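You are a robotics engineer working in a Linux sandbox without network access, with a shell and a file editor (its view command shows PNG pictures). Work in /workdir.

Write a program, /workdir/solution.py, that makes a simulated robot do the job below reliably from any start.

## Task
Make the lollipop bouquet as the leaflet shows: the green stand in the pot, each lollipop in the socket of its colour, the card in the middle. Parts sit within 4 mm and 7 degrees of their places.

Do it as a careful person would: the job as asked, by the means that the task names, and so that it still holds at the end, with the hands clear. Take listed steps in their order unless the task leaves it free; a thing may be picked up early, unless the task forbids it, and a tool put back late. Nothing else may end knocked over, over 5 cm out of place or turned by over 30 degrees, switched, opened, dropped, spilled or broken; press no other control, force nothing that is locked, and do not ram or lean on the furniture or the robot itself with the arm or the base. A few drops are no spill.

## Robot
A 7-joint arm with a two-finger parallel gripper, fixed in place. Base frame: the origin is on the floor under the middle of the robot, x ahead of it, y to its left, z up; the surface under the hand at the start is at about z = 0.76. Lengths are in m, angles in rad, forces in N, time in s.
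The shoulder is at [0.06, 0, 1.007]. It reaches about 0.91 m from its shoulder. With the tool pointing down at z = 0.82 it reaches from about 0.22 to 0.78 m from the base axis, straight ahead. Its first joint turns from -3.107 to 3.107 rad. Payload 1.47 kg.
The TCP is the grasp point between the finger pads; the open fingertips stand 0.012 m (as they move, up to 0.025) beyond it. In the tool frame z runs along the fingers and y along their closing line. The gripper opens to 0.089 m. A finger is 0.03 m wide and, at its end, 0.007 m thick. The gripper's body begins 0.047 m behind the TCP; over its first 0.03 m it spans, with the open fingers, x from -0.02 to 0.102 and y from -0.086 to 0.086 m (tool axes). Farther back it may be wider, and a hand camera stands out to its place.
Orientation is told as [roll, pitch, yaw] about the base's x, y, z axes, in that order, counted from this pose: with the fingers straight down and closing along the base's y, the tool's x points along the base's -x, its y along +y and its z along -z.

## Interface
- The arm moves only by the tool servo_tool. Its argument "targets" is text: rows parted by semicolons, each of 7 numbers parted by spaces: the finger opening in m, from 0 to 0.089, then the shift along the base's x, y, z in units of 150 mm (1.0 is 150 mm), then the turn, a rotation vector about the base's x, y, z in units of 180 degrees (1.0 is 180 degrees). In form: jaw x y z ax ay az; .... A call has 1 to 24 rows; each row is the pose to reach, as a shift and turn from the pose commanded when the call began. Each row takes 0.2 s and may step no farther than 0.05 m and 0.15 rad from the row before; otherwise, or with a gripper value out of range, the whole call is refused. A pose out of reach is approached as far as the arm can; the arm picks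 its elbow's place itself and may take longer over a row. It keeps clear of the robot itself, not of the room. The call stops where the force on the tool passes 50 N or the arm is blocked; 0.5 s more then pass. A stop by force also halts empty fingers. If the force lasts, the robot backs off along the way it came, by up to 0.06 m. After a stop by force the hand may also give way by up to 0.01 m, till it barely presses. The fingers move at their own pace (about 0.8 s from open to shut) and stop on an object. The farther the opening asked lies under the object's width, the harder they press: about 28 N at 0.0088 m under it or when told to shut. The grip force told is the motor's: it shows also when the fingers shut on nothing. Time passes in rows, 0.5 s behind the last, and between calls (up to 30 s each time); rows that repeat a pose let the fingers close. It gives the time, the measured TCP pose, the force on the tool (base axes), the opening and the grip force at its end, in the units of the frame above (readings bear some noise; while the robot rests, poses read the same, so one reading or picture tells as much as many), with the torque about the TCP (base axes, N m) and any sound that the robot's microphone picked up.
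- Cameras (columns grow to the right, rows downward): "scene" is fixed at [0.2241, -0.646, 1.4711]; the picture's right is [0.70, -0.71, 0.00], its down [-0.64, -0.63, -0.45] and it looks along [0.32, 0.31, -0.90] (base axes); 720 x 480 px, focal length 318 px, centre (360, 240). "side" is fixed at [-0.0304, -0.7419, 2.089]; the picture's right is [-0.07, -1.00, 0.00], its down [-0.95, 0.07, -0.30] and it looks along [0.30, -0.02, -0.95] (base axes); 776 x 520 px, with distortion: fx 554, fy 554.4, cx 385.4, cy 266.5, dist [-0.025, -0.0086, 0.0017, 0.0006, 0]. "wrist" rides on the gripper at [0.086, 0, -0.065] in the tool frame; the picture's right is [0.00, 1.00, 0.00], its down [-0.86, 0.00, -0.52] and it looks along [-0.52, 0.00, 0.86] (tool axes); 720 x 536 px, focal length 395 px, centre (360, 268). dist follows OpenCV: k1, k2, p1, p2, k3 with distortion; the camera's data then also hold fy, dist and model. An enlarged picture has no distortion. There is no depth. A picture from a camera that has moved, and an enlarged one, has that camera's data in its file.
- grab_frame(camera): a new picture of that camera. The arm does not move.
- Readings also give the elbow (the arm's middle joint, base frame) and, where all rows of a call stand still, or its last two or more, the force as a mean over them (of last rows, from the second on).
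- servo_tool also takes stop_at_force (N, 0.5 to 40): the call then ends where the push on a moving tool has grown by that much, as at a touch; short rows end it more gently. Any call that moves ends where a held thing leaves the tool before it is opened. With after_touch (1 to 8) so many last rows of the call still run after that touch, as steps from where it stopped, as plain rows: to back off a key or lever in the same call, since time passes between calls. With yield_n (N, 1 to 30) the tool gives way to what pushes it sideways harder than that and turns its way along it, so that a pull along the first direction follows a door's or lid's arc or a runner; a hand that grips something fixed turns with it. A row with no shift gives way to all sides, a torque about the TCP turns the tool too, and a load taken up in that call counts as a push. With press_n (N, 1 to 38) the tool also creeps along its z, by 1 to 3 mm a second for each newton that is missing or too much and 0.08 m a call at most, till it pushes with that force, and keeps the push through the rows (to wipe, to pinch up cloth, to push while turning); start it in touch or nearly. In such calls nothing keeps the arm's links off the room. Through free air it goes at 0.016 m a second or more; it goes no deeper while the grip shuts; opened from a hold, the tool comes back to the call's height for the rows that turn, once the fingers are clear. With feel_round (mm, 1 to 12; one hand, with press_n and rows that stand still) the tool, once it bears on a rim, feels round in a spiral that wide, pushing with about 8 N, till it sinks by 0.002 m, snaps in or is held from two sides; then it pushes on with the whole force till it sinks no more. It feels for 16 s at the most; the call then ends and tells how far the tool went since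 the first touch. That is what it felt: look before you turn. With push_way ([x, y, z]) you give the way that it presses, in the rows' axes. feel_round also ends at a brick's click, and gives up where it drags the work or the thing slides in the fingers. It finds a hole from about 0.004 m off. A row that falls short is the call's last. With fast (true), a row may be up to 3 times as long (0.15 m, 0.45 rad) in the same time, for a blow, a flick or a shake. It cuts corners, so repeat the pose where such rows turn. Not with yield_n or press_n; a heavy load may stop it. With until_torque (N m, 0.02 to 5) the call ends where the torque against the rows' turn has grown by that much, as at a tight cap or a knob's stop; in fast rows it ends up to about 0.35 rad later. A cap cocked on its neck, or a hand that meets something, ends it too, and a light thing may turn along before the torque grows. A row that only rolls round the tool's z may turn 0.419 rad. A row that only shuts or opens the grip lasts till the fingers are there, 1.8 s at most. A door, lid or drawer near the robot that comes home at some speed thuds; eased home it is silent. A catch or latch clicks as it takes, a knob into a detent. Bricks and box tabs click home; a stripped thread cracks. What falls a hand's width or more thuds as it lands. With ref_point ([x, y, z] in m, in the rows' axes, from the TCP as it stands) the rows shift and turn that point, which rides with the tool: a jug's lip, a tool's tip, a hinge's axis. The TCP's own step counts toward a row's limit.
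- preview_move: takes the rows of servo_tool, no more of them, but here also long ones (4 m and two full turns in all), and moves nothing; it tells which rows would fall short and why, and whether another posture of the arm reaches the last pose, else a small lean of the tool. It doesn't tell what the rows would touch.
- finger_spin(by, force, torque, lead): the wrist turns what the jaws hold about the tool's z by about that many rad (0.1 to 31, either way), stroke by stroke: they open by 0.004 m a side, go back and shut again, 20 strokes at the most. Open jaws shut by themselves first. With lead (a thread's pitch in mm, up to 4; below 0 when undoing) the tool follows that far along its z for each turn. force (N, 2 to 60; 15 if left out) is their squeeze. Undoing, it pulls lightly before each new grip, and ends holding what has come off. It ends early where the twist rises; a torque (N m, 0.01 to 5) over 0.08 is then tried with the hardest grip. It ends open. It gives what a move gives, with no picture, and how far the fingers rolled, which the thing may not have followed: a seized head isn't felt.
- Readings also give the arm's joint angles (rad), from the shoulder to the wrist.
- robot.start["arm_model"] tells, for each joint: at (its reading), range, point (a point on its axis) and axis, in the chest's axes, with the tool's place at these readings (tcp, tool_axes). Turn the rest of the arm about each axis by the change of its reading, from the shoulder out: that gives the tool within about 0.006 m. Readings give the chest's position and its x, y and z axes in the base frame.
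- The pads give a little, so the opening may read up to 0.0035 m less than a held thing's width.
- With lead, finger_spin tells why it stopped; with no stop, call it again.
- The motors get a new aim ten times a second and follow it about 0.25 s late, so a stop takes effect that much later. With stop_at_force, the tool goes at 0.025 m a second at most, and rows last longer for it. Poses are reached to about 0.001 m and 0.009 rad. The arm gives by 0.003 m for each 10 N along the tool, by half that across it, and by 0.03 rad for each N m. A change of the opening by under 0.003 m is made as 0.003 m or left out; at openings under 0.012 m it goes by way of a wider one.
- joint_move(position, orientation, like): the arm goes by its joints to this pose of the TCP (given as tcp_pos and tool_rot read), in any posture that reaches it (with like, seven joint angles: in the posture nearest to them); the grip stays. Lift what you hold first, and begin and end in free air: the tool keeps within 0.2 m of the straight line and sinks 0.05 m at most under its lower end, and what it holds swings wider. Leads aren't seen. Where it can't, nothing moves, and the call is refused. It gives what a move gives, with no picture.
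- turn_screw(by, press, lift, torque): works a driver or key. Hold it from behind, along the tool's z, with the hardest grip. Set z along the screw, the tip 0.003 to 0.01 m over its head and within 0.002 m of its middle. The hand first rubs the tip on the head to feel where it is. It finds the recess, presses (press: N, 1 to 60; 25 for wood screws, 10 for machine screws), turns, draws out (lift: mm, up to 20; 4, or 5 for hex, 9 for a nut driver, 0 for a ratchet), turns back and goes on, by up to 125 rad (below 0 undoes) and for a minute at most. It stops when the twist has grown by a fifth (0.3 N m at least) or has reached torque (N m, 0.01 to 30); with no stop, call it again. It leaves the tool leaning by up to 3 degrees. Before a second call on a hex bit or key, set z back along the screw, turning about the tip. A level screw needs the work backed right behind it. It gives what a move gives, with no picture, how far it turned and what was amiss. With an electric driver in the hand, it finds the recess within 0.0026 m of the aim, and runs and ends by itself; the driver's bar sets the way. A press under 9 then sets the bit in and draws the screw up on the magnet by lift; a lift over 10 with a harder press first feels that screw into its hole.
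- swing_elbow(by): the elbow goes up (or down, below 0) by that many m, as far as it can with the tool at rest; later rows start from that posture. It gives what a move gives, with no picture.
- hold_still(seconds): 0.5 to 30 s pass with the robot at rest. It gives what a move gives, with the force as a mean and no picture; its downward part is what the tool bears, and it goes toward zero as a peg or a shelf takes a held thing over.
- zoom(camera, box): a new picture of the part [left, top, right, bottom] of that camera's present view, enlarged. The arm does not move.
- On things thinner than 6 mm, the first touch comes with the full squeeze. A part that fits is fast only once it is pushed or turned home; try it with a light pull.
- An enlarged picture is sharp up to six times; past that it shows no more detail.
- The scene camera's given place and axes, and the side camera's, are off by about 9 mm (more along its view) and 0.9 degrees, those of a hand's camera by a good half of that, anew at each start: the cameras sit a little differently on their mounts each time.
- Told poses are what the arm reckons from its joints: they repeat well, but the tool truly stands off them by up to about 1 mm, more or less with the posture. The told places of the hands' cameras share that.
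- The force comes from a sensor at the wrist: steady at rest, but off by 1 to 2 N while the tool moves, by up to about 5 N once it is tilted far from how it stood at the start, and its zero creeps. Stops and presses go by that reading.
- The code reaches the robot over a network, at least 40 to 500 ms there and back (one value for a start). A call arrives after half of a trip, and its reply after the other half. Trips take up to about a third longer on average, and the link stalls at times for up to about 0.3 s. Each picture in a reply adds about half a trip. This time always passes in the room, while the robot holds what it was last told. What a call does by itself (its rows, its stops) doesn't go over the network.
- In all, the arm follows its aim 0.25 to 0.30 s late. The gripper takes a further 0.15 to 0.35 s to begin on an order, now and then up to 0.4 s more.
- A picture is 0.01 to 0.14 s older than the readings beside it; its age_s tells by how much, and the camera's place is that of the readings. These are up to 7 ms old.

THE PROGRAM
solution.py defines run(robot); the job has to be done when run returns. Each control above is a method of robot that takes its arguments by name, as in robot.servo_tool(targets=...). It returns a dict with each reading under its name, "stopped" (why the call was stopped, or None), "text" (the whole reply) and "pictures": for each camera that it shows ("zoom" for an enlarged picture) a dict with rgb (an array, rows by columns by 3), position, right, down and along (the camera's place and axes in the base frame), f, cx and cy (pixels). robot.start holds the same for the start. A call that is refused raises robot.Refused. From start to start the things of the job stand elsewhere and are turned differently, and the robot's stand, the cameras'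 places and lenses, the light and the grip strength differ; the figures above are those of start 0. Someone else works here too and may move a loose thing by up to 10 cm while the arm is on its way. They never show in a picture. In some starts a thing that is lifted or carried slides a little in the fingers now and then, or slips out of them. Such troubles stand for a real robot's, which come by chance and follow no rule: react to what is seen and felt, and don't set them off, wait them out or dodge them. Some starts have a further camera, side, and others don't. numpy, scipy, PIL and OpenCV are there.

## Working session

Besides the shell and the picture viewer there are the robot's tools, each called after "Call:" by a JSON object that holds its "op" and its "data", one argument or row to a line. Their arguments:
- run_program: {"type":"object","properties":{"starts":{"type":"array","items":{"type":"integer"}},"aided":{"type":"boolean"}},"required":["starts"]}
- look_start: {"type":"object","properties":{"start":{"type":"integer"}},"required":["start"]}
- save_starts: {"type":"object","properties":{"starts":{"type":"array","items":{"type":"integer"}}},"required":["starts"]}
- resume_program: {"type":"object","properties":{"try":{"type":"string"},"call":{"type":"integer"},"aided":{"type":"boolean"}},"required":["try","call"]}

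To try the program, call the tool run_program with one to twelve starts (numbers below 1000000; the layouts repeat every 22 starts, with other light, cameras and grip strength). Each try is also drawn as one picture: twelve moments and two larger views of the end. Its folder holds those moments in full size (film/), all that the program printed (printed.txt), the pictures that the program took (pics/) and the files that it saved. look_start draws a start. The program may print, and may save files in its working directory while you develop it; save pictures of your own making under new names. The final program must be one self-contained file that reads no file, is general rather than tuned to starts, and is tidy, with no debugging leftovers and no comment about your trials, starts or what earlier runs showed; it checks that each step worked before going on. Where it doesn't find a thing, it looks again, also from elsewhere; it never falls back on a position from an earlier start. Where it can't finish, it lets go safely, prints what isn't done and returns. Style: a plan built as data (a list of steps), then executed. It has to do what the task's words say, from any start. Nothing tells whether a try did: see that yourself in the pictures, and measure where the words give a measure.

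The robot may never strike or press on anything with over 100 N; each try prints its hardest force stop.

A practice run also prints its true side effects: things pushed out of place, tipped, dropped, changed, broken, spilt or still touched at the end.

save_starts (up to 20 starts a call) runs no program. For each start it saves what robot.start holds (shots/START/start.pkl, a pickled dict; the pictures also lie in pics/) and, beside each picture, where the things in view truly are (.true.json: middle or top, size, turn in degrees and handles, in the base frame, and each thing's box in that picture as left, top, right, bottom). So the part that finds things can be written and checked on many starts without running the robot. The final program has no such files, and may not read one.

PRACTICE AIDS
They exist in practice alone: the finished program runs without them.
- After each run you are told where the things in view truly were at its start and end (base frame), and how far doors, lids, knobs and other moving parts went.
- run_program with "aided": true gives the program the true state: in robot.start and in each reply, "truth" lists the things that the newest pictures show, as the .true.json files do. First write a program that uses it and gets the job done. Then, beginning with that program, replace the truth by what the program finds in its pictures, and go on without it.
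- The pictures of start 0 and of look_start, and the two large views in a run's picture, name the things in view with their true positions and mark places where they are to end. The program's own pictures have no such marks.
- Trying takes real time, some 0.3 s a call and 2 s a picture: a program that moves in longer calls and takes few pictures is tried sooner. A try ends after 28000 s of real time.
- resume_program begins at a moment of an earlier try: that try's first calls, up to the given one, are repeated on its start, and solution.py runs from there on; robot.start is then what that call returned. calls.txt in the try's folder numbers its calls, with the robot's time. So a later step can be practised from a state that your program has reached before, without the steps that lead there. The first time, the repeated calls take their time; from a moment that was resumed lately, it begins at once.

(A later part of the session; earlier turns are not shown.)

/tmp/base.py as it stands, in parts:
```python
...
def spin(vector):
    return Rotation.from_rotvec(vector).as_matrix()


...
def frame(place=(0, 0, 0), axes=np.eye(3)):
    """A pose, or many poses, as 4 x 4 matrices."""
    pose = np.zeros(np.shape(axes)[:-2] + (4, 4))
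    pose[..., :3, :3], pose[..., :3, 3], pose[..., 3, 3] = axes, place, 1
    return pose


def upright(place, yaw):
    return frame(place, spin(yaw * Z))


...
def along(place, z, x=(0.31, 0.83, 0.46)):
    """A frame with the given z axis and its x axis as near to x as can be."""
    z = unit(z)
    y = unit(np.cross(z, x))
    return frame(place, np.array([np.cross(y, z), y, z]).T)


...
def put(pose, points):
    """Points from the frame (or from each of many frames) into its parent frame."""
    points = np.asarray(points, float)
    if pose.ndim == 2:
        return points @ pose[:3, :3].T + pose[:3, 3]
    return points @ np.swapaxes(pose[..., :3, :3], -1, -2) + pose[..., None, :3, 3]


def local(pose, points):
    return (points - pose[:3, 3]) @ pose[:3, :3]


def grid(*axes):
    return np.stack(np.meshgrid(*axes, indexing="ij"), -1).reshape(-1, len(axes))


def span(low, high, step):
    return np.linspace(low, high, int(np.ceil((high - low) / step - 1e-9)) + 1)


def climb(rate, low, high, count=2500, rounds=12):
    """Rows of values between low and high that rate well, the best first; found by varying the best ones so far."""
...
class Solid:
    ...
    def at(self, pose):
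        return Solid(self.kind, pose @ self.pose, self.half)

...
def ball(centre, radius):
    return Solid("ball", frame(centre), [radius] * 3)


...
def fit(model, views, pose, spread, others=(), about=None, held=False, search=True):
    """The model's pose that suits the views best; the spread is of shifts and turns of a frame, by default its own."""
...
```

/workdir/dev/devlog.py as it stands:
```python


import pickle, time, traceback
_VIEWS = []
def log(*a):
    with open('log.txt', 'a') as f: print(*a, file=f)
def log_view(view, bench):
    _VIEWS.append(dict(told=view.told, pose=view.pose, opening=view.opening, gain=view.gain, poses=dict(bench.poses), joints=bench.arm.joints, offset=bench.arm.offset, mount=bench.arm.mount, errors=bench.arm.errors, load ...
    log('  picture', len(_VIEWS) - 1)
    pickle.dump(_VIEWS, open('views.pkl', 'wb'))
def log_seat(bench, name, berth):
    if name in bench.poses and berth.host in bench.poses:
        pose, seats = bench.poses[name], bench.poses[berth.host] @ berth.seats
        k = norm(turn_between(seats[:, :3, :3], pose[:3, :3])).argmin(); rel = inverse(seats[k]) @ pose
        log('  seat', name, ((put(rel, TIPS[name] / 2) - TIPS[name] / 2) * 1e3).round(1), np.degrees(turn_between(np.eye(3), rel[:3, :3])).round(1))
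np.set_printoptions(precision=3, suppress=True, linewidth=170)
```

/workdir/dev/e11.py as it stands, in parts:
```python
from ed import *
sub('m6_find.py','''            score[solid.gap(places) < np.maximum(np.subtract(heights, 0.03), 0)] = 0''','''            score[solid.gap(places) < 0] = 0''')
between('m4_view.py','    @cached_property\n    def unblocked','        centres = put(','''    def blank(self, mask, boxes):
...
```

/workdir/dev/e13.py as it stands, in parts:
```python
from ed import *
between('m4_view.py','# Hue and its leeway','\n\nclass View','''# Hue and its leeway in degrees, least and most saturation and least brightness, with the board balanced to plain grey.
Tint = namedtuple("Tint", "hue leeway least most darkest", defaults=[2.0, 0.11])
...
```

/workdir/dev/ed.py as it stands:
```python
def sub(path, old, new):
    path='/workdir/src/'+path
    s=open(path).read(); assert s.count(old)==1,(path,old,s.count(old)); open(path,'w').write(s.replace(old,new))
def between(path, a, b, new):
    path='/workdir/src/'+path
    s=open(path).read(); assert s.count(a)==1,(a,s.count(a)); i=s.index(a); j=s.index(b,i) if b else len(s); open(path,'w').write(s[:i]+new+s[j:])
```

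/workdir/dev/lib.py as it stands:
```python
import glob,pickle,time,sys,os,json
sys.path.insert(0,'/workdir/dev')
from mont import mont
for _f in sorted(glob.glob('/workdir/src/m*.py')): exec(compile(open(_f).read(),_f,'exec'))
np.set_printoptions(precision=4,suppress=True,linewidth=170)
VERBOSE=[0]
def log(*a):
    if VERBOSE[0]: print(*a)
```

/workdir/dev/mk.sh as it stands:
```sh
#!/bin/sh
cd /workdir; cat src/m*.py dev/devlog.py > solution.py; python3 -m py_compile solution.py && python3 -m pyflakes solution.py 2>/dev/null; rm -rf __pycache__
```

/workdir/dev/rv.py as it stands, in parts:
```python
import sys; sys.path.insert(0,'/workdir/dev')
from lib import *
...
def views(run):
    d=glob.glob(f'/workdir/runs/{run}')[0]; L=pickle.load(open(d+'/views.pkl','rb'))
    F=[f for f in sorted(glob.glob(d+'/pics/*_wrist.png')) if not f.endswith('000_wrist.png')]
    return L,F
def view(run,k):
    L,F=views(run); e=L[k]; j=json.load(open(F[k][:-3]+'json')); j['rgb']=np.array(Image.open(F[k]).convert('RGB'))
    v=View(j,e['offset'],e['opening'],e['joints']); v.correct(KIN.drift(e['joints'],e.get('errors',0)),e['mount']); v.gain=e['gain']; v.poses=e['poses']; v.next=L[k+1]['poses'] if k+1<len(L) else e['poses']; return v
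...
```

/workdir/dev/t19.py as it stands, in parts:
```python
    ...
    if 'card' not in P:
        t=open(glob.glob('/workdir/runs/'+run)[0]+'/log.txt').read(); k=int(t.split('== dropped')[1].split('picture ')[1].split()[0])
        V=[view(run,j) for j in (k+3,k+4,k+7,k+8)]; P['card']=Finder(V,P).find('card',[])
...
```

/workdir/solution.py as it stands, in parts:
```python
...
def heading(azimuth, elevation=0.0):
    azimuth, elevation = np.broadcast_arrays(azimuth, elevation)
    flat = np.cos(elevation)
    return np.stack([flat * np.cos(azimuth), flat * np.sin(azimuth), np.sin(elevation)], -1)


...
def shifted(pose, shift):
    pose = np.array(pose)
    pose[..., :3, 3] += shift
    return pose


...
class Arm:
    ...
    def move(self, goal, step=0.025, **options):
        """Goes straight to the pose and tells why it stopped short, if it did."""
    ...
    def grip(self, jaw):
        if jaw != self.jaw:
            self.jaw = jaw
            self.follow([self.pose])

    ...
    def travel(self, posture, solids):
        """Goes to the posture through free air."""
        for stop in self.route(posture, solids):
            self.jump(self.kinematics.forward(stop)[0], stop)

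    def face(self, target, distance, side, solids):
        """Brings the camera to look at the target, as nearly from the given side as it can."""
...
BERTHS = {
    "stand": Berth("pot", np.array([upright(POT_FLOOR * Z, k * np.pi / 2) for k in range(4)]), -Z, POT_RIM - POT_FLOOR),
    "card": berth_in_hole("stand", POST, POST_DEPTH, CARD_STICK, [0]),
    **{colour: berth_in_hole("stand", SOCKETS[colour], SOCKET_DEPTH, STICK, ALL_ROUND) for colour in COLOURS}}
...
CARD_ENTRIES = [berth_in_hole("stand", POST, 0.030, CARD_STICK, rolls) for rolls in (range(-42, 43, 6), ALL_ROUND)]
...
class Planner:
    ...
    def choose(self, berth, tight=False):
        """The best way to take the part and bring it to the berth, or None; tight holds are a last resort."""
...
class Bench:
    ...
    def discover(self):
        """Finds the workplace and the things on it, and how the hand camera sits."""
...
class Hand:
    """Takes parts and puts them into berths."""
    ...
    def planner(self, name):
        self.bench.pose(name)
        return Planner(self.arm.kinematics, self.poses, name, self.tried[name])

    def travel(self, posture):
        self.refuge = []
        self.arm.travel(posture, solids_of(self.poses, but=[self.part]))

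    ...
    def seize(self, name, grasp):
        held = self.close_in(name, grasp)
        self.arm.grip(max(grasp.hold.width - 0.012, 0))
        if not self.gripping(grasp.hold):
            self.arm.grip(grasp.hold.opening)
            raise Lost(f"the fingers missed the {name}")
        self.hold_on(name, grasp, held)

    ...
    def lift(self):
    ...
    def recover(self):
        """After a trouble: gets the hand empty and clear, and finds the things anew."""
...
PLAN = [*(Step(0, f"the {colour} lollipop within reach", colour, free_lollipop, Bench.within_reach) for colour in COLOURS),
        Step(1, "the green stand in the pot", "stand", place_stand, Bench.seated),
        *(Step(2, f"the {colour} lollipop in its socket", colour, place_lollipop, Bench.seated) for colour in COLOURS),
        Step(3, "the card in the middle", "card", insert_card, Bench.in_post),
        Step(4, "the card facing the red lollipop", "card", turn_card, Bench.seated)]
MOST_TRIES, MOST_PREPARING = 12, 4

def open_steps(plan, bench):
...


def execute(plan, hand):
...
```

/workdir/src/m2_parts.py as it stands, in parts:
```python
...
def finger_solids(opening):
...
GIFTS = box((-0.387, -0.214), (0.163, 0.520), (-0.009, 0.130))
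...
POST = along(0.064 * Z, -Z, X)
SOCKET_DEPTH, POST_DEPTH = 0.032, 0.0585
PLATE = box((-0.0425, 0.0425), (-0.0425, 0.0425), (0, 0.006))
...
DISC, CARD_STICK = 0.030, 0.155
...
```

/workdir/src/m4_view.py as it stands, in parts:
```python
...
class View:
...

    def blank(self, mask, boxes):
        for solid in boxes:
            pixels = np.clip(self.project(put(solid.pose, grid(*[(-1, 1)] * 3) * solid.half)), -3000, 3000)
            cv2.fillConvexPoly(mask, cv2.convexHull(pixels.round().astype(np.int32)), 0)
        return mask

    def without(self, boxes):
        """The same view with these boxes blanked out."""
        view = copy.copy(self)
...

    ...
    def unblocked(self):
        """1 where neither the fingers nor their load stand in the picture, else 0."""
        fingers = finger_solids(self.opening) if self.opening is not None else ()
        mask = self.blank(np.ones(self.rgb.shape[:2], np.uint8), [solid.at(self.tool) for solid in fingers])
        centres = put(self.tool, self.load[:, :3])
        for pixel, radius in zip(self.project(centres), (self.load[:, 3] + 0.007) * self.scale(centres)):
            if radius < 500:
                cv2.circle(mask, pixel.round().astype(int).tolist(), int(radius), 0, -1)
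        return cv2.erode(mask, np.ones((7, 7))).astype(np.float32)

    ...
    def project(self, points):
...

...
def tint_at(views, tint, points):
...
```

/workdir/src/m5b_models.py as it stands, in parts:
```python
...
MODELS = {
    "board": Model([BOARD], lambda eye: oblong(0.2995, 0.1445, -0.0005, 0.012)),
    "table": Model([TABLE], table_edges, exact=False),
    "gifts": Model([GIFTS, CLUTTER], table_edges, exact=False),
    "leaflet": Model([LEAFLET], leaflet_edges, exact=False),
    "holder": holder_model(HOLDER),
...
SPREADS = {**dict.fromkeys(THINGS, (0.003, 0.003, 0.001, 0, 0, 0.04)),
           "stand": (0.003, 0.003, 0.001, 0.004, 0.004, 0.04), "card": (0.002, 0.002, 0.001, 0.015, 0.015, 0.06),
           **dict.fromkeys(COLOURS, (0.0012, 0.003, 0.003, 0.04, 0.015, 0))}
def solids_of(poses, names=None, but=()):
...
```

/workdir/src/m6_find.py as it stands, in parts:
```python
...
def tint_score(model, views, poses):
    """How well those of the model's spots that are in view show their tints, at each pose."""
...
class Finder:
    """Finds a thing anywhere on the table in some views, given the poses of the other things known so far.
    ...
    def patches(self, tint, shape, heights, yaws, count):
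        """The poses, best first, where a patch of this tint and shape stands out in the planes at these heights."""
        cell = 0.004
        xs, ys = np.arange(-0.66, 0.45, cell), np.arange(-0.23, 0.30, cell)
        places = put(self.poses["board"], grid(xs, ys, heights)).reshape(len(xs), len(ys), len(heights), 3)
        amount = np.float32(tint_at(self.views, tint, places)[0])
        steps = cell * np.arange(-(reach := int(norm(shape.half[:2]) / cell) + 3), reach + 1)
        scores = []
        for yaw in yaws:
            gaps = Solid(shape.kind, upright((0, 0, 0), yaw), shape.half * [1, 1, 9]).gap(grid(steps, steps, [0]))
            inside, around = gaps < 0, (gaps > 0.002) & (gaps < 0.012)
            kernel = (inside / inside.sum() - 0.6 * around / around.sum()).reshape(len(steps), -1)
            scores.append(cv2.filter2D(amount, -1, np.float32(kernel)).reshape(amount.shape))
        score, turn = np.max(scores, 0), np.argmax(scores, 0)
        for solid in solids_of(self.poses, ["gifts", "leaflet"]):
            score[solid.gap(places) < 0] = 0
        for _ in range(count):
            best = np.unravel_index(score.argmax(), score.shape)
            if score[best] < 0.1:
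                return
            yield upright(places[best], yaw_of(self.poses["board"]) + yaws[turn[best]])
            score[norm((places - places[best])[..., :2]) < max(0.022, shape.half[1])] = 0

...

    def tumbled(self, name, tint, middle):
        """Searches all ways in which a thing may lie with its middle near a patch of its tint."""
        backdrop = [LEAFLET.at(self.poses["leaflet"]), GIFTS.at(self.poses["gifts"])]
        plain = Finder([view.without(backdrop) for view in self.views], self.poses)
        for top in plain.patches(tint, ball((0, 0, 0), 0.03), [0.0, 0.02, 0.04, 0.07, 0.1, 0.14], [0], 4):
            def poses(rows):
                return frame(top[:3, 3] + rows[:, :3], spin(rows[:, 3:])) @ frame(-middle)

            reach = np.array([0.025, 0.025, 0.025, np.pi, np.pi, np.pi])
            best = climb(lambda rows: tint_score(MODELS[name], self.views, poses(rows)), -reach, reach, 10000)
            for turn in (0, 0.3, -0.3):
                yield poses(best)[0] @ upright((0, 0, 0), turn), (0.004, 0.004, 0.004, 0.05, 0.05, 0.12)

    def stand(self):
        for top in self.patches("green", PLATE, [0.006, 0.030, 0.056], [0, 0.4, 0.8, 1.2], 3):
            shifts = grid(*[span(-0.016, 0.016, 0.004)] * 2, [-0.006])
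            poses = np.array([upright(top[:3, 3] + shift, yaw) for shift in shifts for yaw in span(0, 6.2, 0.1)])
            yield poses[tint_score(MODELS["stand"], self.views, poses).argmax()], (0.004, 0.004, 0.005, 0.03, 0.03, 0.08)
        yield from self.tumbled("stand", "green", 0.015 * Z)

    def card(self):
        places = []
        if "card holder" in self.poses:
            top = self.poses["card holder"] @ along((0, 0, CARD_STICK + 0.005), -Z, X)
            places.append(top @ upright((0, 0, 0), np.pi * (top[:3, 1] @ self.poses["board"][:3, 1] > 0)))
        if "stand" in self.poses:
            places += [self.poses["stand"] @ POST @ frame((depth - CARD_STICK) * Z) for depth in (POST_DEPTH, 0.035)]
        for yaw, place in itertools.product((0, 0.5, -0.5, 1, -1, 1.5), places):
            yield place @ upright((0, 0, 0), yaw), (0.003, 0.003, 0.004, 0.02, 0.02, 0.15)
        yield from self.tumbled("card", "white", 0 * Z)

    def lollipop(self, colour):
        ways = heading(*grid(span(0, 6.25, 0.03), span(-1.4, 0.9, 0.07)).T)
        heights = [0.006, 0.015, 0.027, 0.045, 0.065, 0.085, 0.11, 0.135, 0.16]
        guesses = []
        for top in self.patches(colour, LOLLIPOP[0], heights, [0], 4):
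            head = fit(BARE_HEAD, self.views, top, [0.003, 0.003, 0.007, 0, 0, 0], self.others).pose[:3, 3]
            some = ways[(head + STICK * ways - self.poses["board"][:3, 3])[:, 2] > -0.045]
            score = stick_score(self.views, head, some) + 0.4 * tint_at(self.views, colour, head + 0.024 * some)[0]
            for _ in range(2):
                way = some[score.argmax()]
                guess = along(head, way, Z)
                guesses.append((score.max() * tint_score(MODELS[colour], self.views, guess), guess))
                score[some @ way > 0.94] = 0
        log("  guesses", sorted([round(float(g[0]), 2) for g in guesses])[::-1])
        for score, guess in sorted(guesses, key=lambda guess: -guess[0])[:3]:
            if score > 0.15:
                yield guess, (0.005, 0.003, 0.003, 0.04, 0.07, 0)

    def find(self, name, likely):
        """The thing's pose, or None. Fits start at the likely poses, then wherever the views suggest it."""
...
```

View /workdir/pics/a.png

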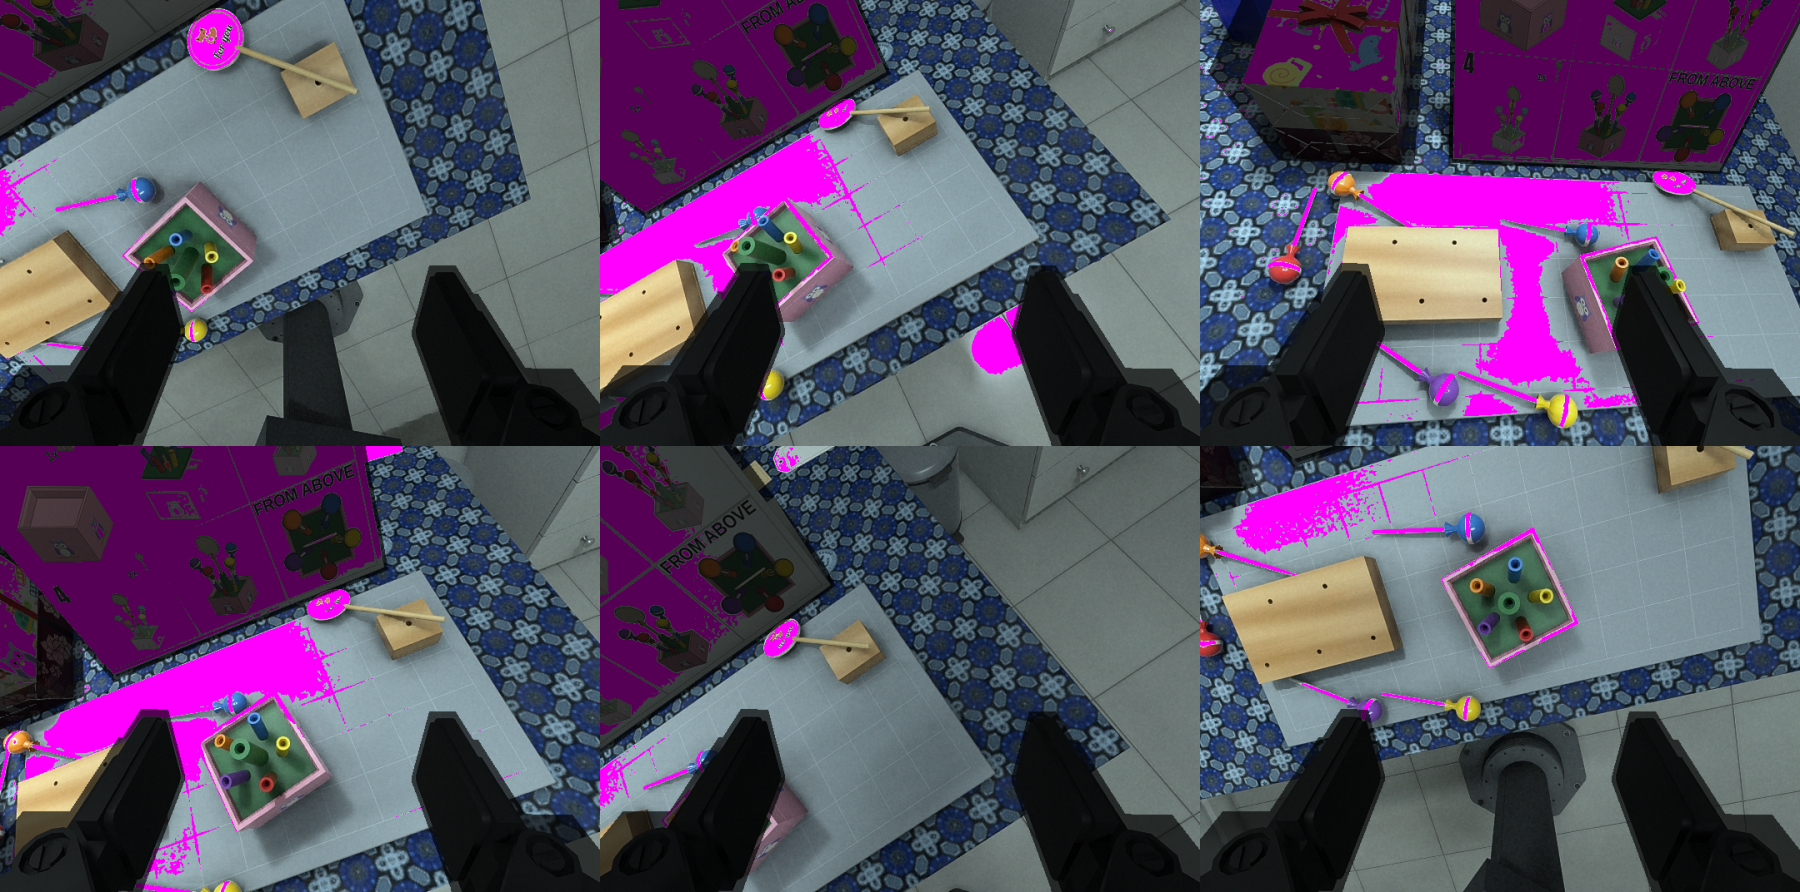

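```bash
cd /workdir && cat > dev/e14.py <<'E'
from ed import *
between('m6_find.py','    def tumbled(','    def stand(self)','''    def tumbled(self, name, place, reach, stations):
        """The pose that shows a thing's tints best, with its axis between two stations within reach of the place."""
        def poses(rows):
            axes = spin(rows[:, 3:6])
            return frame(place + rows[:, :3] - rows[:, 6:] * axes[:, :, 2], axes)

        bounds = np.transpose([(-reach, reach)] * 3 + [(-np.pi, np.pi)] * 3 + [stations])
        return poses(climb(lambda rows: tint_score(MODELS[name], self.views, poses(rows)), *bounds, 10000))[0]

''')
between('m6_find.py','    def stand(self)','    def lollipop(self','''    def stand(self):
        tops = list(self.patches("green", PLATE, [0.006, 0.030, 0.056], [0, 0.4, 0.8, 1.2], 3))
        for top in tops:
            shifts = grid(*[span(-0.016, 0.016, 0.004)] * 2, [-0.006])
            poses = np.array([upright(top[:3, 3] + shift, yaw) for shift in shifts for yaw in span(0, 6.2, 0.1)])
            yield poses[tint_score(MODELS["stand"], self.views, poses).argmax()], (0.004, 0.004, 0.005, 0.03, 0.03, 0.08)
        for top in tops:
            yield self.tumbled("stand", top[:3, 3], 0.04, (0.0, 0.03)), (0.004, 0.004, 0.004, 0.08, 0.08, 0.08)

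    def card(self):
        places = []
        if "card holder" in self.poses:
            top = self.poses["card holder"] @ along((0, 0, CARD_STICK + 0.005), -Z, X)
            places.append(top @ upright((0, 0, 0), np.pi * (top[:3, 1] @ self.poses["board"][:3, 1] > 0)))
        if "stand" in self.poses:
            places += [self.poses["stand"] @ POST @ frame((depth - CARD_STICK) * Z) for depth in (POST_DEPTH, 0.035)]
        for yaw, place in itertools.product((0, 0.5, -0.5, 1, -1, 1.5), places):
            yield place @ upright((0, 0, 0), yaw), (0.003, 0.003, 0.004, 0.02, 0.02, 0.15)
        known = solids_of(self.poses, ["holder", "card holder", "leaflet"]) + [GIFTS.at(self.poses["gifts"])]
        rest = Finder([view.without(known) for view in self.views], self.poses)
        for spot in rest.patches("wood", ball((0, 0, 0), 0.003), span(-0.006, 0.17, 0.008), [0], 4):
            pose = self.tumbled("card", spot[:3, 3], 0.012, (DISC, CARD_STICK))
            reverse = pose @ frame((DISC + CARD_STICK) * Z, spin(np.pi * Y))
            for yaw, place in itertools.product((0, 0.5, -0.5, 1, -1, 1.5), (pose, reverse)):
                yield place @ upright((0, 0, 0), yaw), (0.004, 0.004, 0.004, 0.04, 0.04, 0.15)

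''')
E
cd dev && python3 e14.py; cd ..; cat > dev/t18.py <<'E'
import sys; sys.path.insert(0,'/workdir/dev')
from rv import *
name=sys.argv[2]
for d in sorted(glob.glob('/workdir/runs/'+sys.argv[1])):
    run=d.split('/')[-1]; t=open(d+'/log.txt').read(); k=int(t.split('== dropped')[1].split('picture ')[1].split()[0])
    two=t.split('== dropped')[1].split('found '+name+' ')[1].startswith('None')
    for ks in [range(k,k+6)]+[range(k+6,k+13)]*two:
        V=[view(run,j) for j in ks]; P={n:p for n,p in V[0].poses.items() if n!=name}
        F=Finder(V,P); t0=time.time()
        p=F.find(name,[]); f=p is not None and fit(MODELS[name],V,p,SPREADS[name],F.others)
        print(run,ks,None if p is None else ((put(p,0.0625*Z if name=='card' else .032*Z)*1e3).round(),round(f.support,2),f.marks),round(time.time()-t0,1))
E
sed -i "s/t.split('== dropped')\[1\].split('found '+name+' ')\[1\].startswith('None')/[l for l in t.split('== dropped')[1].split('\\\\n') if l.startswith('found '+name+' ') and 'holder' not in l][0].endswith('None')/" dev/t18.py; python3 dev/t18.py '021*' card
```

```text
021_start0 range(17, 23) None 9.4
021_start0 range(23, 30) None 11.2
021_start1 range(17, 23) None 14.8
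021_start2 range(17, 23) (array([ 332., -744.,  794.]), np.float32(0.52), 354) 10.6
021_start2 range(23, 30) (array([ 322., -743.,  800.]), np.float32(0.56), 331) 9.3
021_start4 range(24, 30) None 9.3
021_start7 range(39, 45) (array([ 166., -778.,  867.]), np.float32(0.81), 210) 0.5
021_start8 range(17, 23) None 9.7
021_start8 range(23, 30) None 12.7
```

```bash
cd /workdir && cat > dev/t22.py <<'E'
import sys; sys.path.insert(0,'/workdir/dev')
from rv import *
for run,k in (('021_start4',24),('021_start1',17),('021_start0',23),('021_start8',23)):
    V=[view(run,j) for j in range(k,k+6)]; P={n:p for n,p in V[0].poses.items() if n!='card'}
    F=Finder(V,P)
    known = solids_of(P, ["holder", "card holder", "leaflet"]) + [GIFTS.at(P["gifts"])]
    rest = Finder([v.without(known) for v in V], P)
    for spot in rest.patches("wood", ball((0, 0, 0), 0.003), span(-0.006, 0.17, 0.008), [0], 8):
        print(run,(local(P['board'],spot[:3,3])*1e3).round(), tint_at(rest.views,'wood',spot[:3,3][None]), tint_at(V,'wood',spot[:3,3][None]))
E
python3 dev/t22.py
```

```text
021_start4 [216.  74.  98.] (array([1.]), array([1])) (array([0.6667]), array([3]))
021_start4 [236.  50.  66.] (array([1.]), array([1])) (array([1.]), array([3]))
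021_start4 [272.  38.  18.] (array([1.]), array([1])) (array([1.]), array([3]))
021_start4 [268.  70.  34.] (array([1.]), array([1])) (array([1.]), array([3]))
021_start4 [308. 114.  42.] (array([1.]), array([1])) (array([1.]), array([1]))
021_start4 [324. 158.  -6.] (array([0.9991]), array([2])) (array([0.9991]), array([2]))
021_start4 [380.  50.  -6.] (array([1.]), array([2])) (array([1.]), array([2]))
021_start4 [336. 118.   2.] (array([1.]), array([1])) (array([1.]), array([1]))
021_start1 [-152.   14.   90.] (array([1.]), array([1])) (array([1.]), array([5]))
021_start1 [-156.  -22.   98.] (array([1.]), array([1])) (array([0.8916]), array([5]))
021_start1 [-12.  46. 154.] (array([1.]), array([1])) (array([0.5]), array([4]))
021_start1 [-196.  -18.  106.] (array([1.]), array([1])) (array([0.8022]), array([4]))
021_start1 [-220.   18.   90.] (array([1.]), array([1])) (array([0.9908]), array([4]))
021_start1 [100. 110. 162.] (array([1.]), array([1])) (array([0.3333]), array([3]))
021_start1 [244.  50.  82.] (array([1.]), array([1])) (array([1.]), array([2]))
021_start1 [188.  90. 154.] (array([1.]), array([1])) (array([0.5]), array([2]))
021_start0 [-284. -126.  114.] (array([1.]), array([1])) (array([1.]), array([1]))
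021_start0 [-264.   -6.   42.] (array([1.]), array([1])) (array([1.]), array([3]))
021_start0 [-156.   10.  130.] (array([1.]), array([1])) (array([0.8436]), array([4]))
021_start0 [-220. -126.  106.] (array([1.]), array([1])) (array([1.]), array([1]))
021_start0 [280. 214. 154.] (array([1.]), array([1])) (array([1.]), array([1]))
021_start0 [276. 262. 122.] (array([1.]), array([1])) (array([0.5]), array([2]))
021_start0 [-276. -102.  170.] (array([1.]), array([1])) (array([1.]), array([1]))
021_start0 [284. 186. 162.] (array([1.]), array([1])) (array([1.]), array([1]))
021_start8 [-276.   14.   26.] (array([1.]), array([1])) (array([0.963]), array([4]))
021_start8 [-200.  -10.  114.] (array([1.]), array([1])) (array([1.]), array([3]))
021_start8 [-276.  -30.   26.] (array([1.]), array([1])) (array([0.9958]), array([3]))
021_start8 [200. 150.  50.] (array([0.9899]), array([1])) (array([0.33]), array([3]))
021_start8 [120.  94. 122.] (array([0.9805]), array([1])) (array([0.3268]), array([3]))
021_start8 [-552.  186.  122.] (array([1.]), array([1])) (array([1.]), array([1]))
021_start8 [-572.  198.  106.] (array([1.]), array([1])) (array([1.]), array([1]))
021_start8 [ -40. -154.   50.] (array([0.9898]), array([1])) (array([0.9898]), array([1]))
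```

```bash
cd /workdir && cat > dev/e15.py <<'E'
from ed import *
between('m4_view.py','    def blank(self, mask','        centres = put(','''    def outside(self, boxes):
        """1 where none of the boxes stands in the picture, else 0."""
        mask = np.ones(self.rgb.shape[:2], np.uint8)
        for solid in boxes:
            pixels = np.clip(self.project(put(solid.pose, grid(*[(-1, 1)] * 3) * solid.half)), -3000, 3000)
            cv2.fillConvexPoly(mask, cv2.convexHull(pixels.round().astype(np.int32)), 0)
        return mask

    def without(self, boxes):
        """The same view with these boxes blacked out."""
        view = copy.copy(self)
        view.smooth, view.tints = self.smooth * cv2.erode(self.outside(boxes), np.ones((9, 9)))[..., None], {}
        return view

    @cached_property
    def unblocked(self):
        """1 where neither the fingers nor their load stand in the picture, else 0."""
        mask = self.outside([solid.at(self.tool) for solid in finger_solids(self.opening)] if self.opening else [])
''')
sub('m6_find.py','''        amount = np.float32(tint_at(self.views, tint, places)[0])
''','''        amount, witnesses = tint_at(self.views, tint, places)
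        amount = np.float32(amount * (witnesses + 1) / (witnesses + 2))
''')
sub('m6_find.py','if score[best] < 0.1:','if score[best] < 0.08:')
E
cd dev && python3 e15.py; cd ..; python3 dev/t18.py '021*' card
```

```text
021_start0 range(17, 23) (array([ 341., -868.,  763.]), np.float32(0.61), 140) 9.7
021_start0 range(23, 30) (array([ 332., -841.,  771.]), np.float32(0.82), 280) 3.8
021_start1 range(17, 23) (array([ 292., -784.,  792.]), np.float32(0.77), 412) 11.3
021_start2 range(17, 23) (array([ 324., -745.,  796.]), np.float32(0.75), 445) 13.1
021_start2 range(23, 30) (array([ 324., -745.,  796.]), np.float32(0.73), 392) 11.0
021_start4 range(24, 30) (array([ 322., -856.,  766.]), np.float32(0.87), 221) 3.6
021_start7 range(39, 45) (array([ 166., -778.,  867.]), np.float32(0.81), 210) 0.4
021_start8 range(17, 23) (array([ 285., -742.,  828.]), np.float32(0.58), 222) 9.9
021_start8 range(23, 30) (array([ 974., -217.,  811.]), np.float32(0.5), 101) 8.0
```

```bash
cd /workdir && cat > dev/hook_card.py <<'E'


def run(robot):
    hand = Hand(robot); arm = hand.arm
    hand.bench.discover()
    seed = int(abs(robot.start["pictures"]["wrist"]["position"][0]) * 1e5); chance = np.random.default_rng(seed)
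    delivery = hand.planner("stand").choose(BERTHS["stand"])
    hand.seize("stand", delivery.grasp); hand.lift()
    if seed % 2:
        hand.travel(delivery.posture)
        arm.move(shifted(arm.pose, heading(chance.uniform(0, 6.3)) * chance.uniform(0.0, 0.03)), step=0.01)
    else:
        arm.move(frame(arm.pose[:3, 3], arm.pose[:3, :3] @ spin(0.9 * Y * np.sign(chance.normal()))), step=0.01, stop_at_force=10)
    arm.grip(0.07); robot.hold_still(seconds=2)
    log("== fell")
    hand.recover("stand")
    execute(PLAN[5:6], hand)
    print([s.words for s in open_steps(PLAN[5:6], hand.bench)])
    if open_steps(PLAN[5:6], hand.bench): return
    delivery = hand.planner("card").choose(CARD_ENTRIES[0])
    hand.seize("card", delivery.grasp)
    arm.move(shifted(arm.pose, chance.uniform(0.035, 0.08) * Z + chance.normal(size=3) * [0.003, 0.003, 0]), step=0.005)
    arm.grip(0.03); robot.hold_still(seconds=2)
    log("== dropped")
    hand.recover("card")
    if "card" not in hand.poses: return
    execute(PLAN[11:], hand)
    arm.face(hand.bench.pose("pot")[:3, 3], 0.48, Z, solids_of(hand.poses))
    print([s.words for s in open_steps(PLAN[11:], hand.bench)])
E
sh dev/mk.sh && cat dev/hook_card.py >> solution.py && sed -i 's/^MOST_TRIES, MOST_PREPARING = 12, 4/MOST_TRIES, MOST_PREPARING = 6, 4/' solution.py; echo built
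```

```text
built
```

Call:
{"op": "run_program", "data": {
  "starts": [0,2,5,6,8,9,10,11]
}}

```text
start 0: the program ran to its end; ended at 766 s after 439 calls; force stops 0; side effects: none; picture: runs/022_start0/film.png
truly, at the start (base frame, m): pink flower pot middle [0.416, -0.587, 0.802], turned -45.0 degrees; green stand middle [0.166, -0.605, 0.801], turned -89.0 degrees; red lollipop middle [0.333, -0.521, 0.778], turned -78.0 degrees; yellow lollipop middle [0.713, -0.273, 0.769], turned 78.0 degrees; blue lollipop middle [0.289, -0.457, 0.775], turned 57.0 degrees; orange lollipop middle [0.535, -0.2, 0.769], turned -118.0 degrees; purple lollipop middle [0.422, -0.38, 0.778], turned 168.0 degrees; round greeting card middle [0.273, -0.741, 0.867], turned -135.0 degrees; lollipop holder middle [0.534, -0.392, 0.784], turned -135.0 degrees; grey work board middle [0.4, -0.527, 0.764], turned -135.0 degrees
truly, at the end (base frame, m): pink flower pot middle [0.416, -0.587, 0.802], turned -45.0 degrees; green stand middle [0.416, -0.586, 0.851], turned -135.0 degrees; red lollipop middle [0.333, -0.521, 0.778], turned -78.0 degrees; yellow lollipop middle [0.713, -0.273, 0.769], turned 78.0 degrees; blue lollipop middle [0.289, -0.457, 0.775], turned 57.0 degrees; orange lollipop middle [0.535, -0.2, 0.769], turned -118.0 degrees; purple lollipop middle [0.422, -0.38, 0.778], turned 168.0 degrees; round greeting card middle [0.416, -0.586, 0.917], turned 45.0 degrees; grey work board middle [0.4, -0.527, 0.764], turned -135.0 degrees; leaflet middle [0.552, -0.757, 0.893], turned -135.0 degrees; lollipop holder middle [0.534, -0.392, 0.784], turned -135.0 degrees; card holder middle [0.269, -0.744, 0.784], turned -134.0 degrees
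Trouble with the green stand in the pot: the stand is not where it was.
Trouble with the green stand in the pot: the stand left the fingers.
Trouble with the green stand in the pot: the stand does not show in the fingers.
[]
[]

start 2: the program ran to its end; ended at 421 s after 245 calls; force stops 0; side effects: none; picture: runs/022_start2/film.png
truly, at the start (base frame, m): pink flower pot middle [0.354, -0.529, 0.802], turned -32.0 degrees; green stand middle [0.203, -0.564, 0.801], turned -173.0 degrees; red lollipop middle [0.678, -0.328, 0.769], turned -134.0 degrees; yellow lollipop middle [0.376, -0.373, 0.778], turned -66.0 degrees; blue lollipop middle [0.47, -0.546, 0.778], turned -59.0 degrees; orange lollipop middle [0.643, -0.41, 0.778], turned 103.0 degrees; purple lollipop middle [0.48, -0.318, 0.778], turned -78.0 degrees; round greeting card middle [0.273, -0.741, 0.867], turned -135.0 degrees; grey work board middle [0.4, -0.527, 0.764], turned -135.0 degrees; lollipop holder middle [0.534, -0.392, 0.784], turned -135.0 degrees
truly, at the end (base frame, m): pink flower pot middle [0.354, -0.529, 0.802], turned -32.0 degrees; green stand middle [0.354, -0.529, 0.851], turned -122.0 degrees; red lollipop middle [0.678, -0.328, 0.769], turned -134.0 degrees; yellow lollipop middle [0.376, -0.373, 0.778], turned -66.0 degrees; blue lollipop middle [0.47, -0.546, 0.778], turned -59.0 degrees; orange lollipop middle [0.643, -0.41, 0.778], turned 103.0 degrees; purple lollipop middle [0.48, -0.318, 0.778], turned -78.0 degrees; round greeting card middle [0.354, -0.529, 0.917], turned 58.0 degrees; grey work board middle [0.4, -0.527, 0.764], turned -135.0 degrees; lollipop holder middle [0.534, -0.392, 0.784], turned -135.0 degrees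; card holder middle [0.271, -0.74, 0.784], turned -135.0 degrees
[]
[]

start 5: the program ran to its end; ended at 604 s after 349 calls; force stops 0; side effects: none; picture: runs/022_start5/film.png
truly, at the start (base frame, m): pink flower pot middle [0.254, -0.576, 0.802], turned 73.0 degrees; green stand middle [0.098, -0.707, 0.801], turned 161.0 degrees; red lollipop middle [0.532, -0.408, 0.778], turned -141.0 degrees; yellow lollipop middle [0.424, -0.35, 0.778], turned 111.0 degrees; blue lollipop middle [0.589, -0.496, 0.777], turned 137.0 degrees; orange lollipop middle [0.356, -0.503, 0.778], turned -126.0 degrees; purple lollipop middle [0.541, -0.519, 0.778], turned 153.0 degrees; round greeting card middle [0.196, -0.819, 0.867], turned -135.0 degrees; grey work board middle [0.322, -0.605, 0.764], turned -135.0 degrees; lollipop holder middle [0.456, -0.47, 0.784], turned -135.0 degrees
truly, at the end (base frame, m): pink flower pot middle [0.254, -0.576, 0.802], turned 73.0 degrees; green stand middle [0.254, -0.576, 0.851], turned -107.0 degrees; red lollipop middle [0.532, -0.408, 0.778], turned -141.0 degrees; yellow lollipop middle [0.424, -0.35, 0.778], turned 111.0 degrees; blue lollipop middle [0.589, -0.496, 0.777], turned 137.0 degrees; orange lollipop middle [0.356, -0.503, 0.778], turned -126.0 degrees; purple lollipop middle [0.541, -0.519, 0.778], turned 153.0 degrees; round greeting card middle [0.254, -0.576, 0.917], turned 73.0 degrees; grey work board middle [0.322, -0.605, 0.764], turned -135.0 degrees; lollipop holder middle [0.456, -0.47, 0.784], turned -135.0 degrees
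[]
Trouble with the card in the middle: the fingers met something.
Trouble with the card in the middle: the card left the fingers.
[]

start 6: the program ran to its end; ended at 421 s after 234 calls; force stops 0; side effects: none; picture: runs/022_start6/film.png
truly, at the start (base frame, m): pink flower pot middle [0.425, -0.485, 0.802], turned 132.0 degrees; green stand middle [0.214, -0.607, 0.801], turned -8.0 degrees; red lollipop middle [0.328, -0.382, 0.773], turned 57.0 degrees; yellow lollipop middle [0.75, -0.311, 0.769], turned 39.0 degrees; blue lollipop middle [0.49, -0.3, 0.778], turned 142.0 degrees; orange lollipop middle [0.352, -0.547, 0.778], turned -157.0 degrees; purple lollipop middle [0.296, -0.498, 0.778], turned 4.0 degrees; round greeting card middle [0.291, -0.724, 0.867], turned -133.0 degrees; grey work board middle [0.41, -0.505, 0.764], turned -133.0 degrees; lollipop holder middle [0.54, -0.366, 0.784], turned -133.0 degrees; card holder middle [0.29, -0.722, 0.784], turned -133.0 degrees
truly, at the end (base frame, m): pink flower pot middle [0.425, -0.485, 0.802], turned 132.0 degrees; green stand middle [0.426, -0.485, 0.851], turned -138.0 degrees; red lollipop middle [0.328, -0.382, 0.773], turned 57.0 degrees; yellow lollipop middle [0.75, -0.311, 0.769], turned 39.0 degrees; blue lollipop middle [0.49, -0.3, 0.778], turned 142.0 degrees; orange lollipop middle [0.352, -0.547, 0.778], turned -157.0 degrees; purple lollipop middle [0.296, -0.498, 0.778], turned 4.0 degrees; round greeting card middle [0.426, -0.486, 0.918], turned -138.0 degrees; grey work board middle [0.41, -0.505, 0.764], turned -133.0 degrees; lollipop holder middle [0.54, -0.366, 0.784], turned -133.0 degrees; leaflet middle [0.588, -0.693, 0.893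], turned -137.0 degrees
[]
[]

start 8: the program ran to its end; ended at 346 s after 209 calls; force stops 0; side effects: none; picture: runs/022_start8/film.png
truly, at the start (base frame, m): pink flower pot middle [0.4, -0.503, 0.802], turned -68.0 degrees; green stand middle [0.202, -0.583, 0.801], turned -6.0 degrees; red lollipop middle [0.661, -0.328, 0.774], turned 4.0 degrees; yellow lollipop middle [0.62, -0.273, 0.769], turned -148.0 degrees; blue lollipop middle [0.353, -0.599, 0.778], turned -137.0 degrees; orange lollipop middle [0.325, -0.366, 0.777], turned -111.0 degrees; purple lollipop middle [0.595, -0.413, 0.778], turned -26.0 degrees; round greeting card middle [0.237, -0.706, 0.867], turned -135.0 degrees; card holder middle [0.237, -0.704, 0.784], turned -135.0 degrees; grey work board middle [0.364, -0.491, 0.764], turned -135.0 degrees
truly, at the end (base frame, m): pink flower pot middle [0.4, -0.503, 0.802], turned -68.0 degrees; green stand middle [0.401, -0.504, 0.851], turned -158.0 degrees; red lollipop middle [0.661, -0.328, 0.774], turned 4.0 degrees; yellow lollipop middle [0.62, -0.273, 0.769], turned -148.0 degrees; blue lollipop middle [0.353, -0.599, 0.778], turned -137.0 degrees; orange lollipop middle [0.325, -0.366, 0.777], turned -111.0 degrees; purple lollipop middle [0.595, -0.413, 0.778], turned -26.0 degrees; round greeting card middle [0.401, -0.504, 0.917], turned -158.0 degrees; grey work board middle [0.364, -0.491, 0.764], turned -135.0 degrees; lollipop holder middle [0.499, -0.357, 0.784], turned -135.0 degrees; leaflet middle [0.535, -0.694, 0.893], turned -135.0 degrees
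[]
[]

start 9: the program ran to its end; ended at 260 s after 143 calls; force stops 0; side effects: none; picture: runs/022_start9/film.png
truly, at the start (base frame, m): pink flower pot middle [0.496, 0.197, 0.802], turned 146.0 degrees; green stand middle [0.656, 0.112, 0.801], turned -33.0 degrees; red lollipop middle [0.396, 0.121, 0.774], turned 70.0 degrees; yellow lollipop middle [0.378, 0.222, 0.788], turned -131.0 degrees; blue lollipop middle [0.526, 0.431, 0.794], turned 15.0 degrees; orange lollipop middle [0.331, 0.237, 0.778], turned 52.0 degrees; purple lollipop middle [0.338, 0.499, 0.769], turned -28.0 degrees; round greeting card middle [0.741, 0.061, 0.867], turned -45.0 degrees; lollipop holder middle [0.392, 0.322, 0.784], turned -45.0 degrees; grey work board middle [0.527, 0.187, 0.764], turned -45.0 degrees
truly, at the end (base frame, m): pink flower pot middle [0.496, 0.197, 0.802], turned 146.0 degrees; green stand middle [0.497, 0.197, 0.851], turned -34.0 degrees; red lollipop middle [0.396, 0.121, 0.774], turned 70.0 degrees; yellow lollipop middle [0.378, 0.222, 0.788], turned -131.0 degrees; blue lollipop middle [0.526, 0.431, 0.794], turned 15.0 degrees; orange lollipop middle [0.331, 0.237, 0.778], turned 52.0 degrees; purple lollipop middle [0.338, 0.499, 0.769], turned -28.0 degrees; round greeting card middle [0.717, 0.122, 0.773], turned -79.0 degrees; lollipop holder middle [0.392, 0.322, 0.784], turned -45.0 degrees
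truly, parts that move: upper blank right front tab turns from 90 (shut) to 0 (open) degrees: -0 at the start, -0 to -0 on the way, -0 at the end; lower blank right front tab turns from 90 (shut) to 0 (open) degrees: -0 at the start, -0 to -0 on the way, -0 at the end
[]
Trouble while looking around: the card was not found.

start 10: the program ran to its end; ended at 481 s after 297 calls; force stops 0; side effects: none; picture: runs/022_start10/film.png
truly, at the start (base frame, m): pink flower pot middle [0.34, -0.641, 0.802], turned -35.0 degrees; green stand middle [0.35, -0.442, 0.801], turned -47.0 degrees; red lollipop middle [0.617, -0.421, 0.778], turned 145.0 degrees; yellow lollipop middle [0.31, -0.514, 0.781], turned -7.0 degrees; blue lollipop middle [0.515, -0.283, 0.778], turned -99.0 degrees; orange lollipop middle [0.416, -0.334, 0.775], turned 21.0 degrees; purple lollipop middle [0.435, -0.577, 0.778], turned -140.0 degrees; round greeting card middle [0.273, -0.741, 0.867], turned -135.0 degrees; lollipop holder middle [0.534, -0.392, 0.784], turned -135.0 degrees; grey work board middle [0.4, -0.527, 0.764], turned -135.0 degrees
truly, at the end (base frame, m): pink flower pot middle [0.34, -0.641, 0.802], turned -35.0 degrees; green stand middle [0.341, -0.641, 0.851], turned -125.0 degrees; red lollipop middle [0.617, -0.421, 0.778], turned 145.0 degrees; yellow lollipop middle [0.311, -0.506, 0.778], turned -7.0 degrees; blue lollipop middle [0.515, -0.283, 0.778], turned -99.0 degrees; orange lollipop middle [0.416, -0.334, 0.775], turned 21.0 degrees; purple lollipop middle [0.435, -0.577, 0.778], turned -140.0 degrees; round greeting card middle [0.196, -0.944, 0.764], turned -29.0 degrees; card holder middle [0.273, -0.737,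 0.784], turned -135.0 degrees; grey work board middle [0.4, -0.527, 0.764], turned -135.0 degrees; leaflet middle [0.586, -0.727, 0.893], turned -135.0 degrees
[]
Trouble with the card in the middle: no grasp was found.
Trouble with the card in the middle: no grasp was found.
Trouble with the card in the middle: no grasp was found.
Trouble with the card in the middle: no grasp was found.
Trouble with the card in the middle: no grasp was found.
Trouble with the card in the middle: no grasp was found.
['the card in the middle', 'the card facing the red lollipop']

start 11: the program ran to its end; ended at 510 s after 286 calls; force stops 0; side effects: none; picture: runs/022_start11/film.png
truly, at the start (base frame, m): pink flower pot middle [0.368, -0.486, 0.802], turned 133.0 degrees; green stand middle [0.219, -0.65, 0.801], turned -118.0 degrees; red lollipop middle [0.62, -0.413, 0.795], turned -94.0 degrees; yellow lollipop middle [0.51, -0.454, 0.778], turned -100.0 degrees; blue lollipop middle [0.426, -0.405, 0.778], turned 78.0 degrees; orange lollipop middle [0.273, -0.535, 0.778], turned -162.0 degrees; purple lollipop middle [0.501, -0.235, 0.773], turned -95.0 degrees; round greeting card middle [0.308, -0.705, 0.867], turned -135.0 degrees; grey work board middle [0.435, -0.491, 0.764], turned -135.0 degrees; card holder middle [0.308, -0.704, 0.784], turned -135.0 degrees
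truly, at the end (base frame, m): pink flower pot middle [0.369, -0.486, 0.802], turned 133.0 degrees; green stand middle [0.369, -0.486, 0.851], turned -137.0 degrees; red lollipop middle [0.62, -0.413, 0.795], turned -94.0 degrees; yellow lollipop middle [0.51, -0.454, 0.778], turned -100.0 degrees; blue lollipop middle [0.426, -0.405, 0.778], turned 78.0 degrees; orange lollipop middle [0.273, -0.535, 0.778], turned -162.0 degrees; purple lollipop middle [0.501, -0.235, 0.773], turned -95.0 degrees; round greeting card middle [0.369, -0.485, 0.917], turned 43.0 degrees; grey work board middle [0.435, -0.491, 0.764], turned -135.0 degrees; lollipop holder middle [0.569, -0.357, 0.784], turned -135.0 degrees; card holder middle [0.308, -0.704, 0.784], turned -135.0 degrees
truly, parts that move: upper blank right front tab turns from 90 (shut) to 0 (open) degrees: -0 at the start, -0 to -0 on the way, -0 at the end; lower blank right front tab turns from 90 (shut) to 0 (open) degrees: -0 at the start, -0 to -0 on the way, -0 at the end
Trouble with the green stand in the pot: the stand left the fingers.
[]
[]
```

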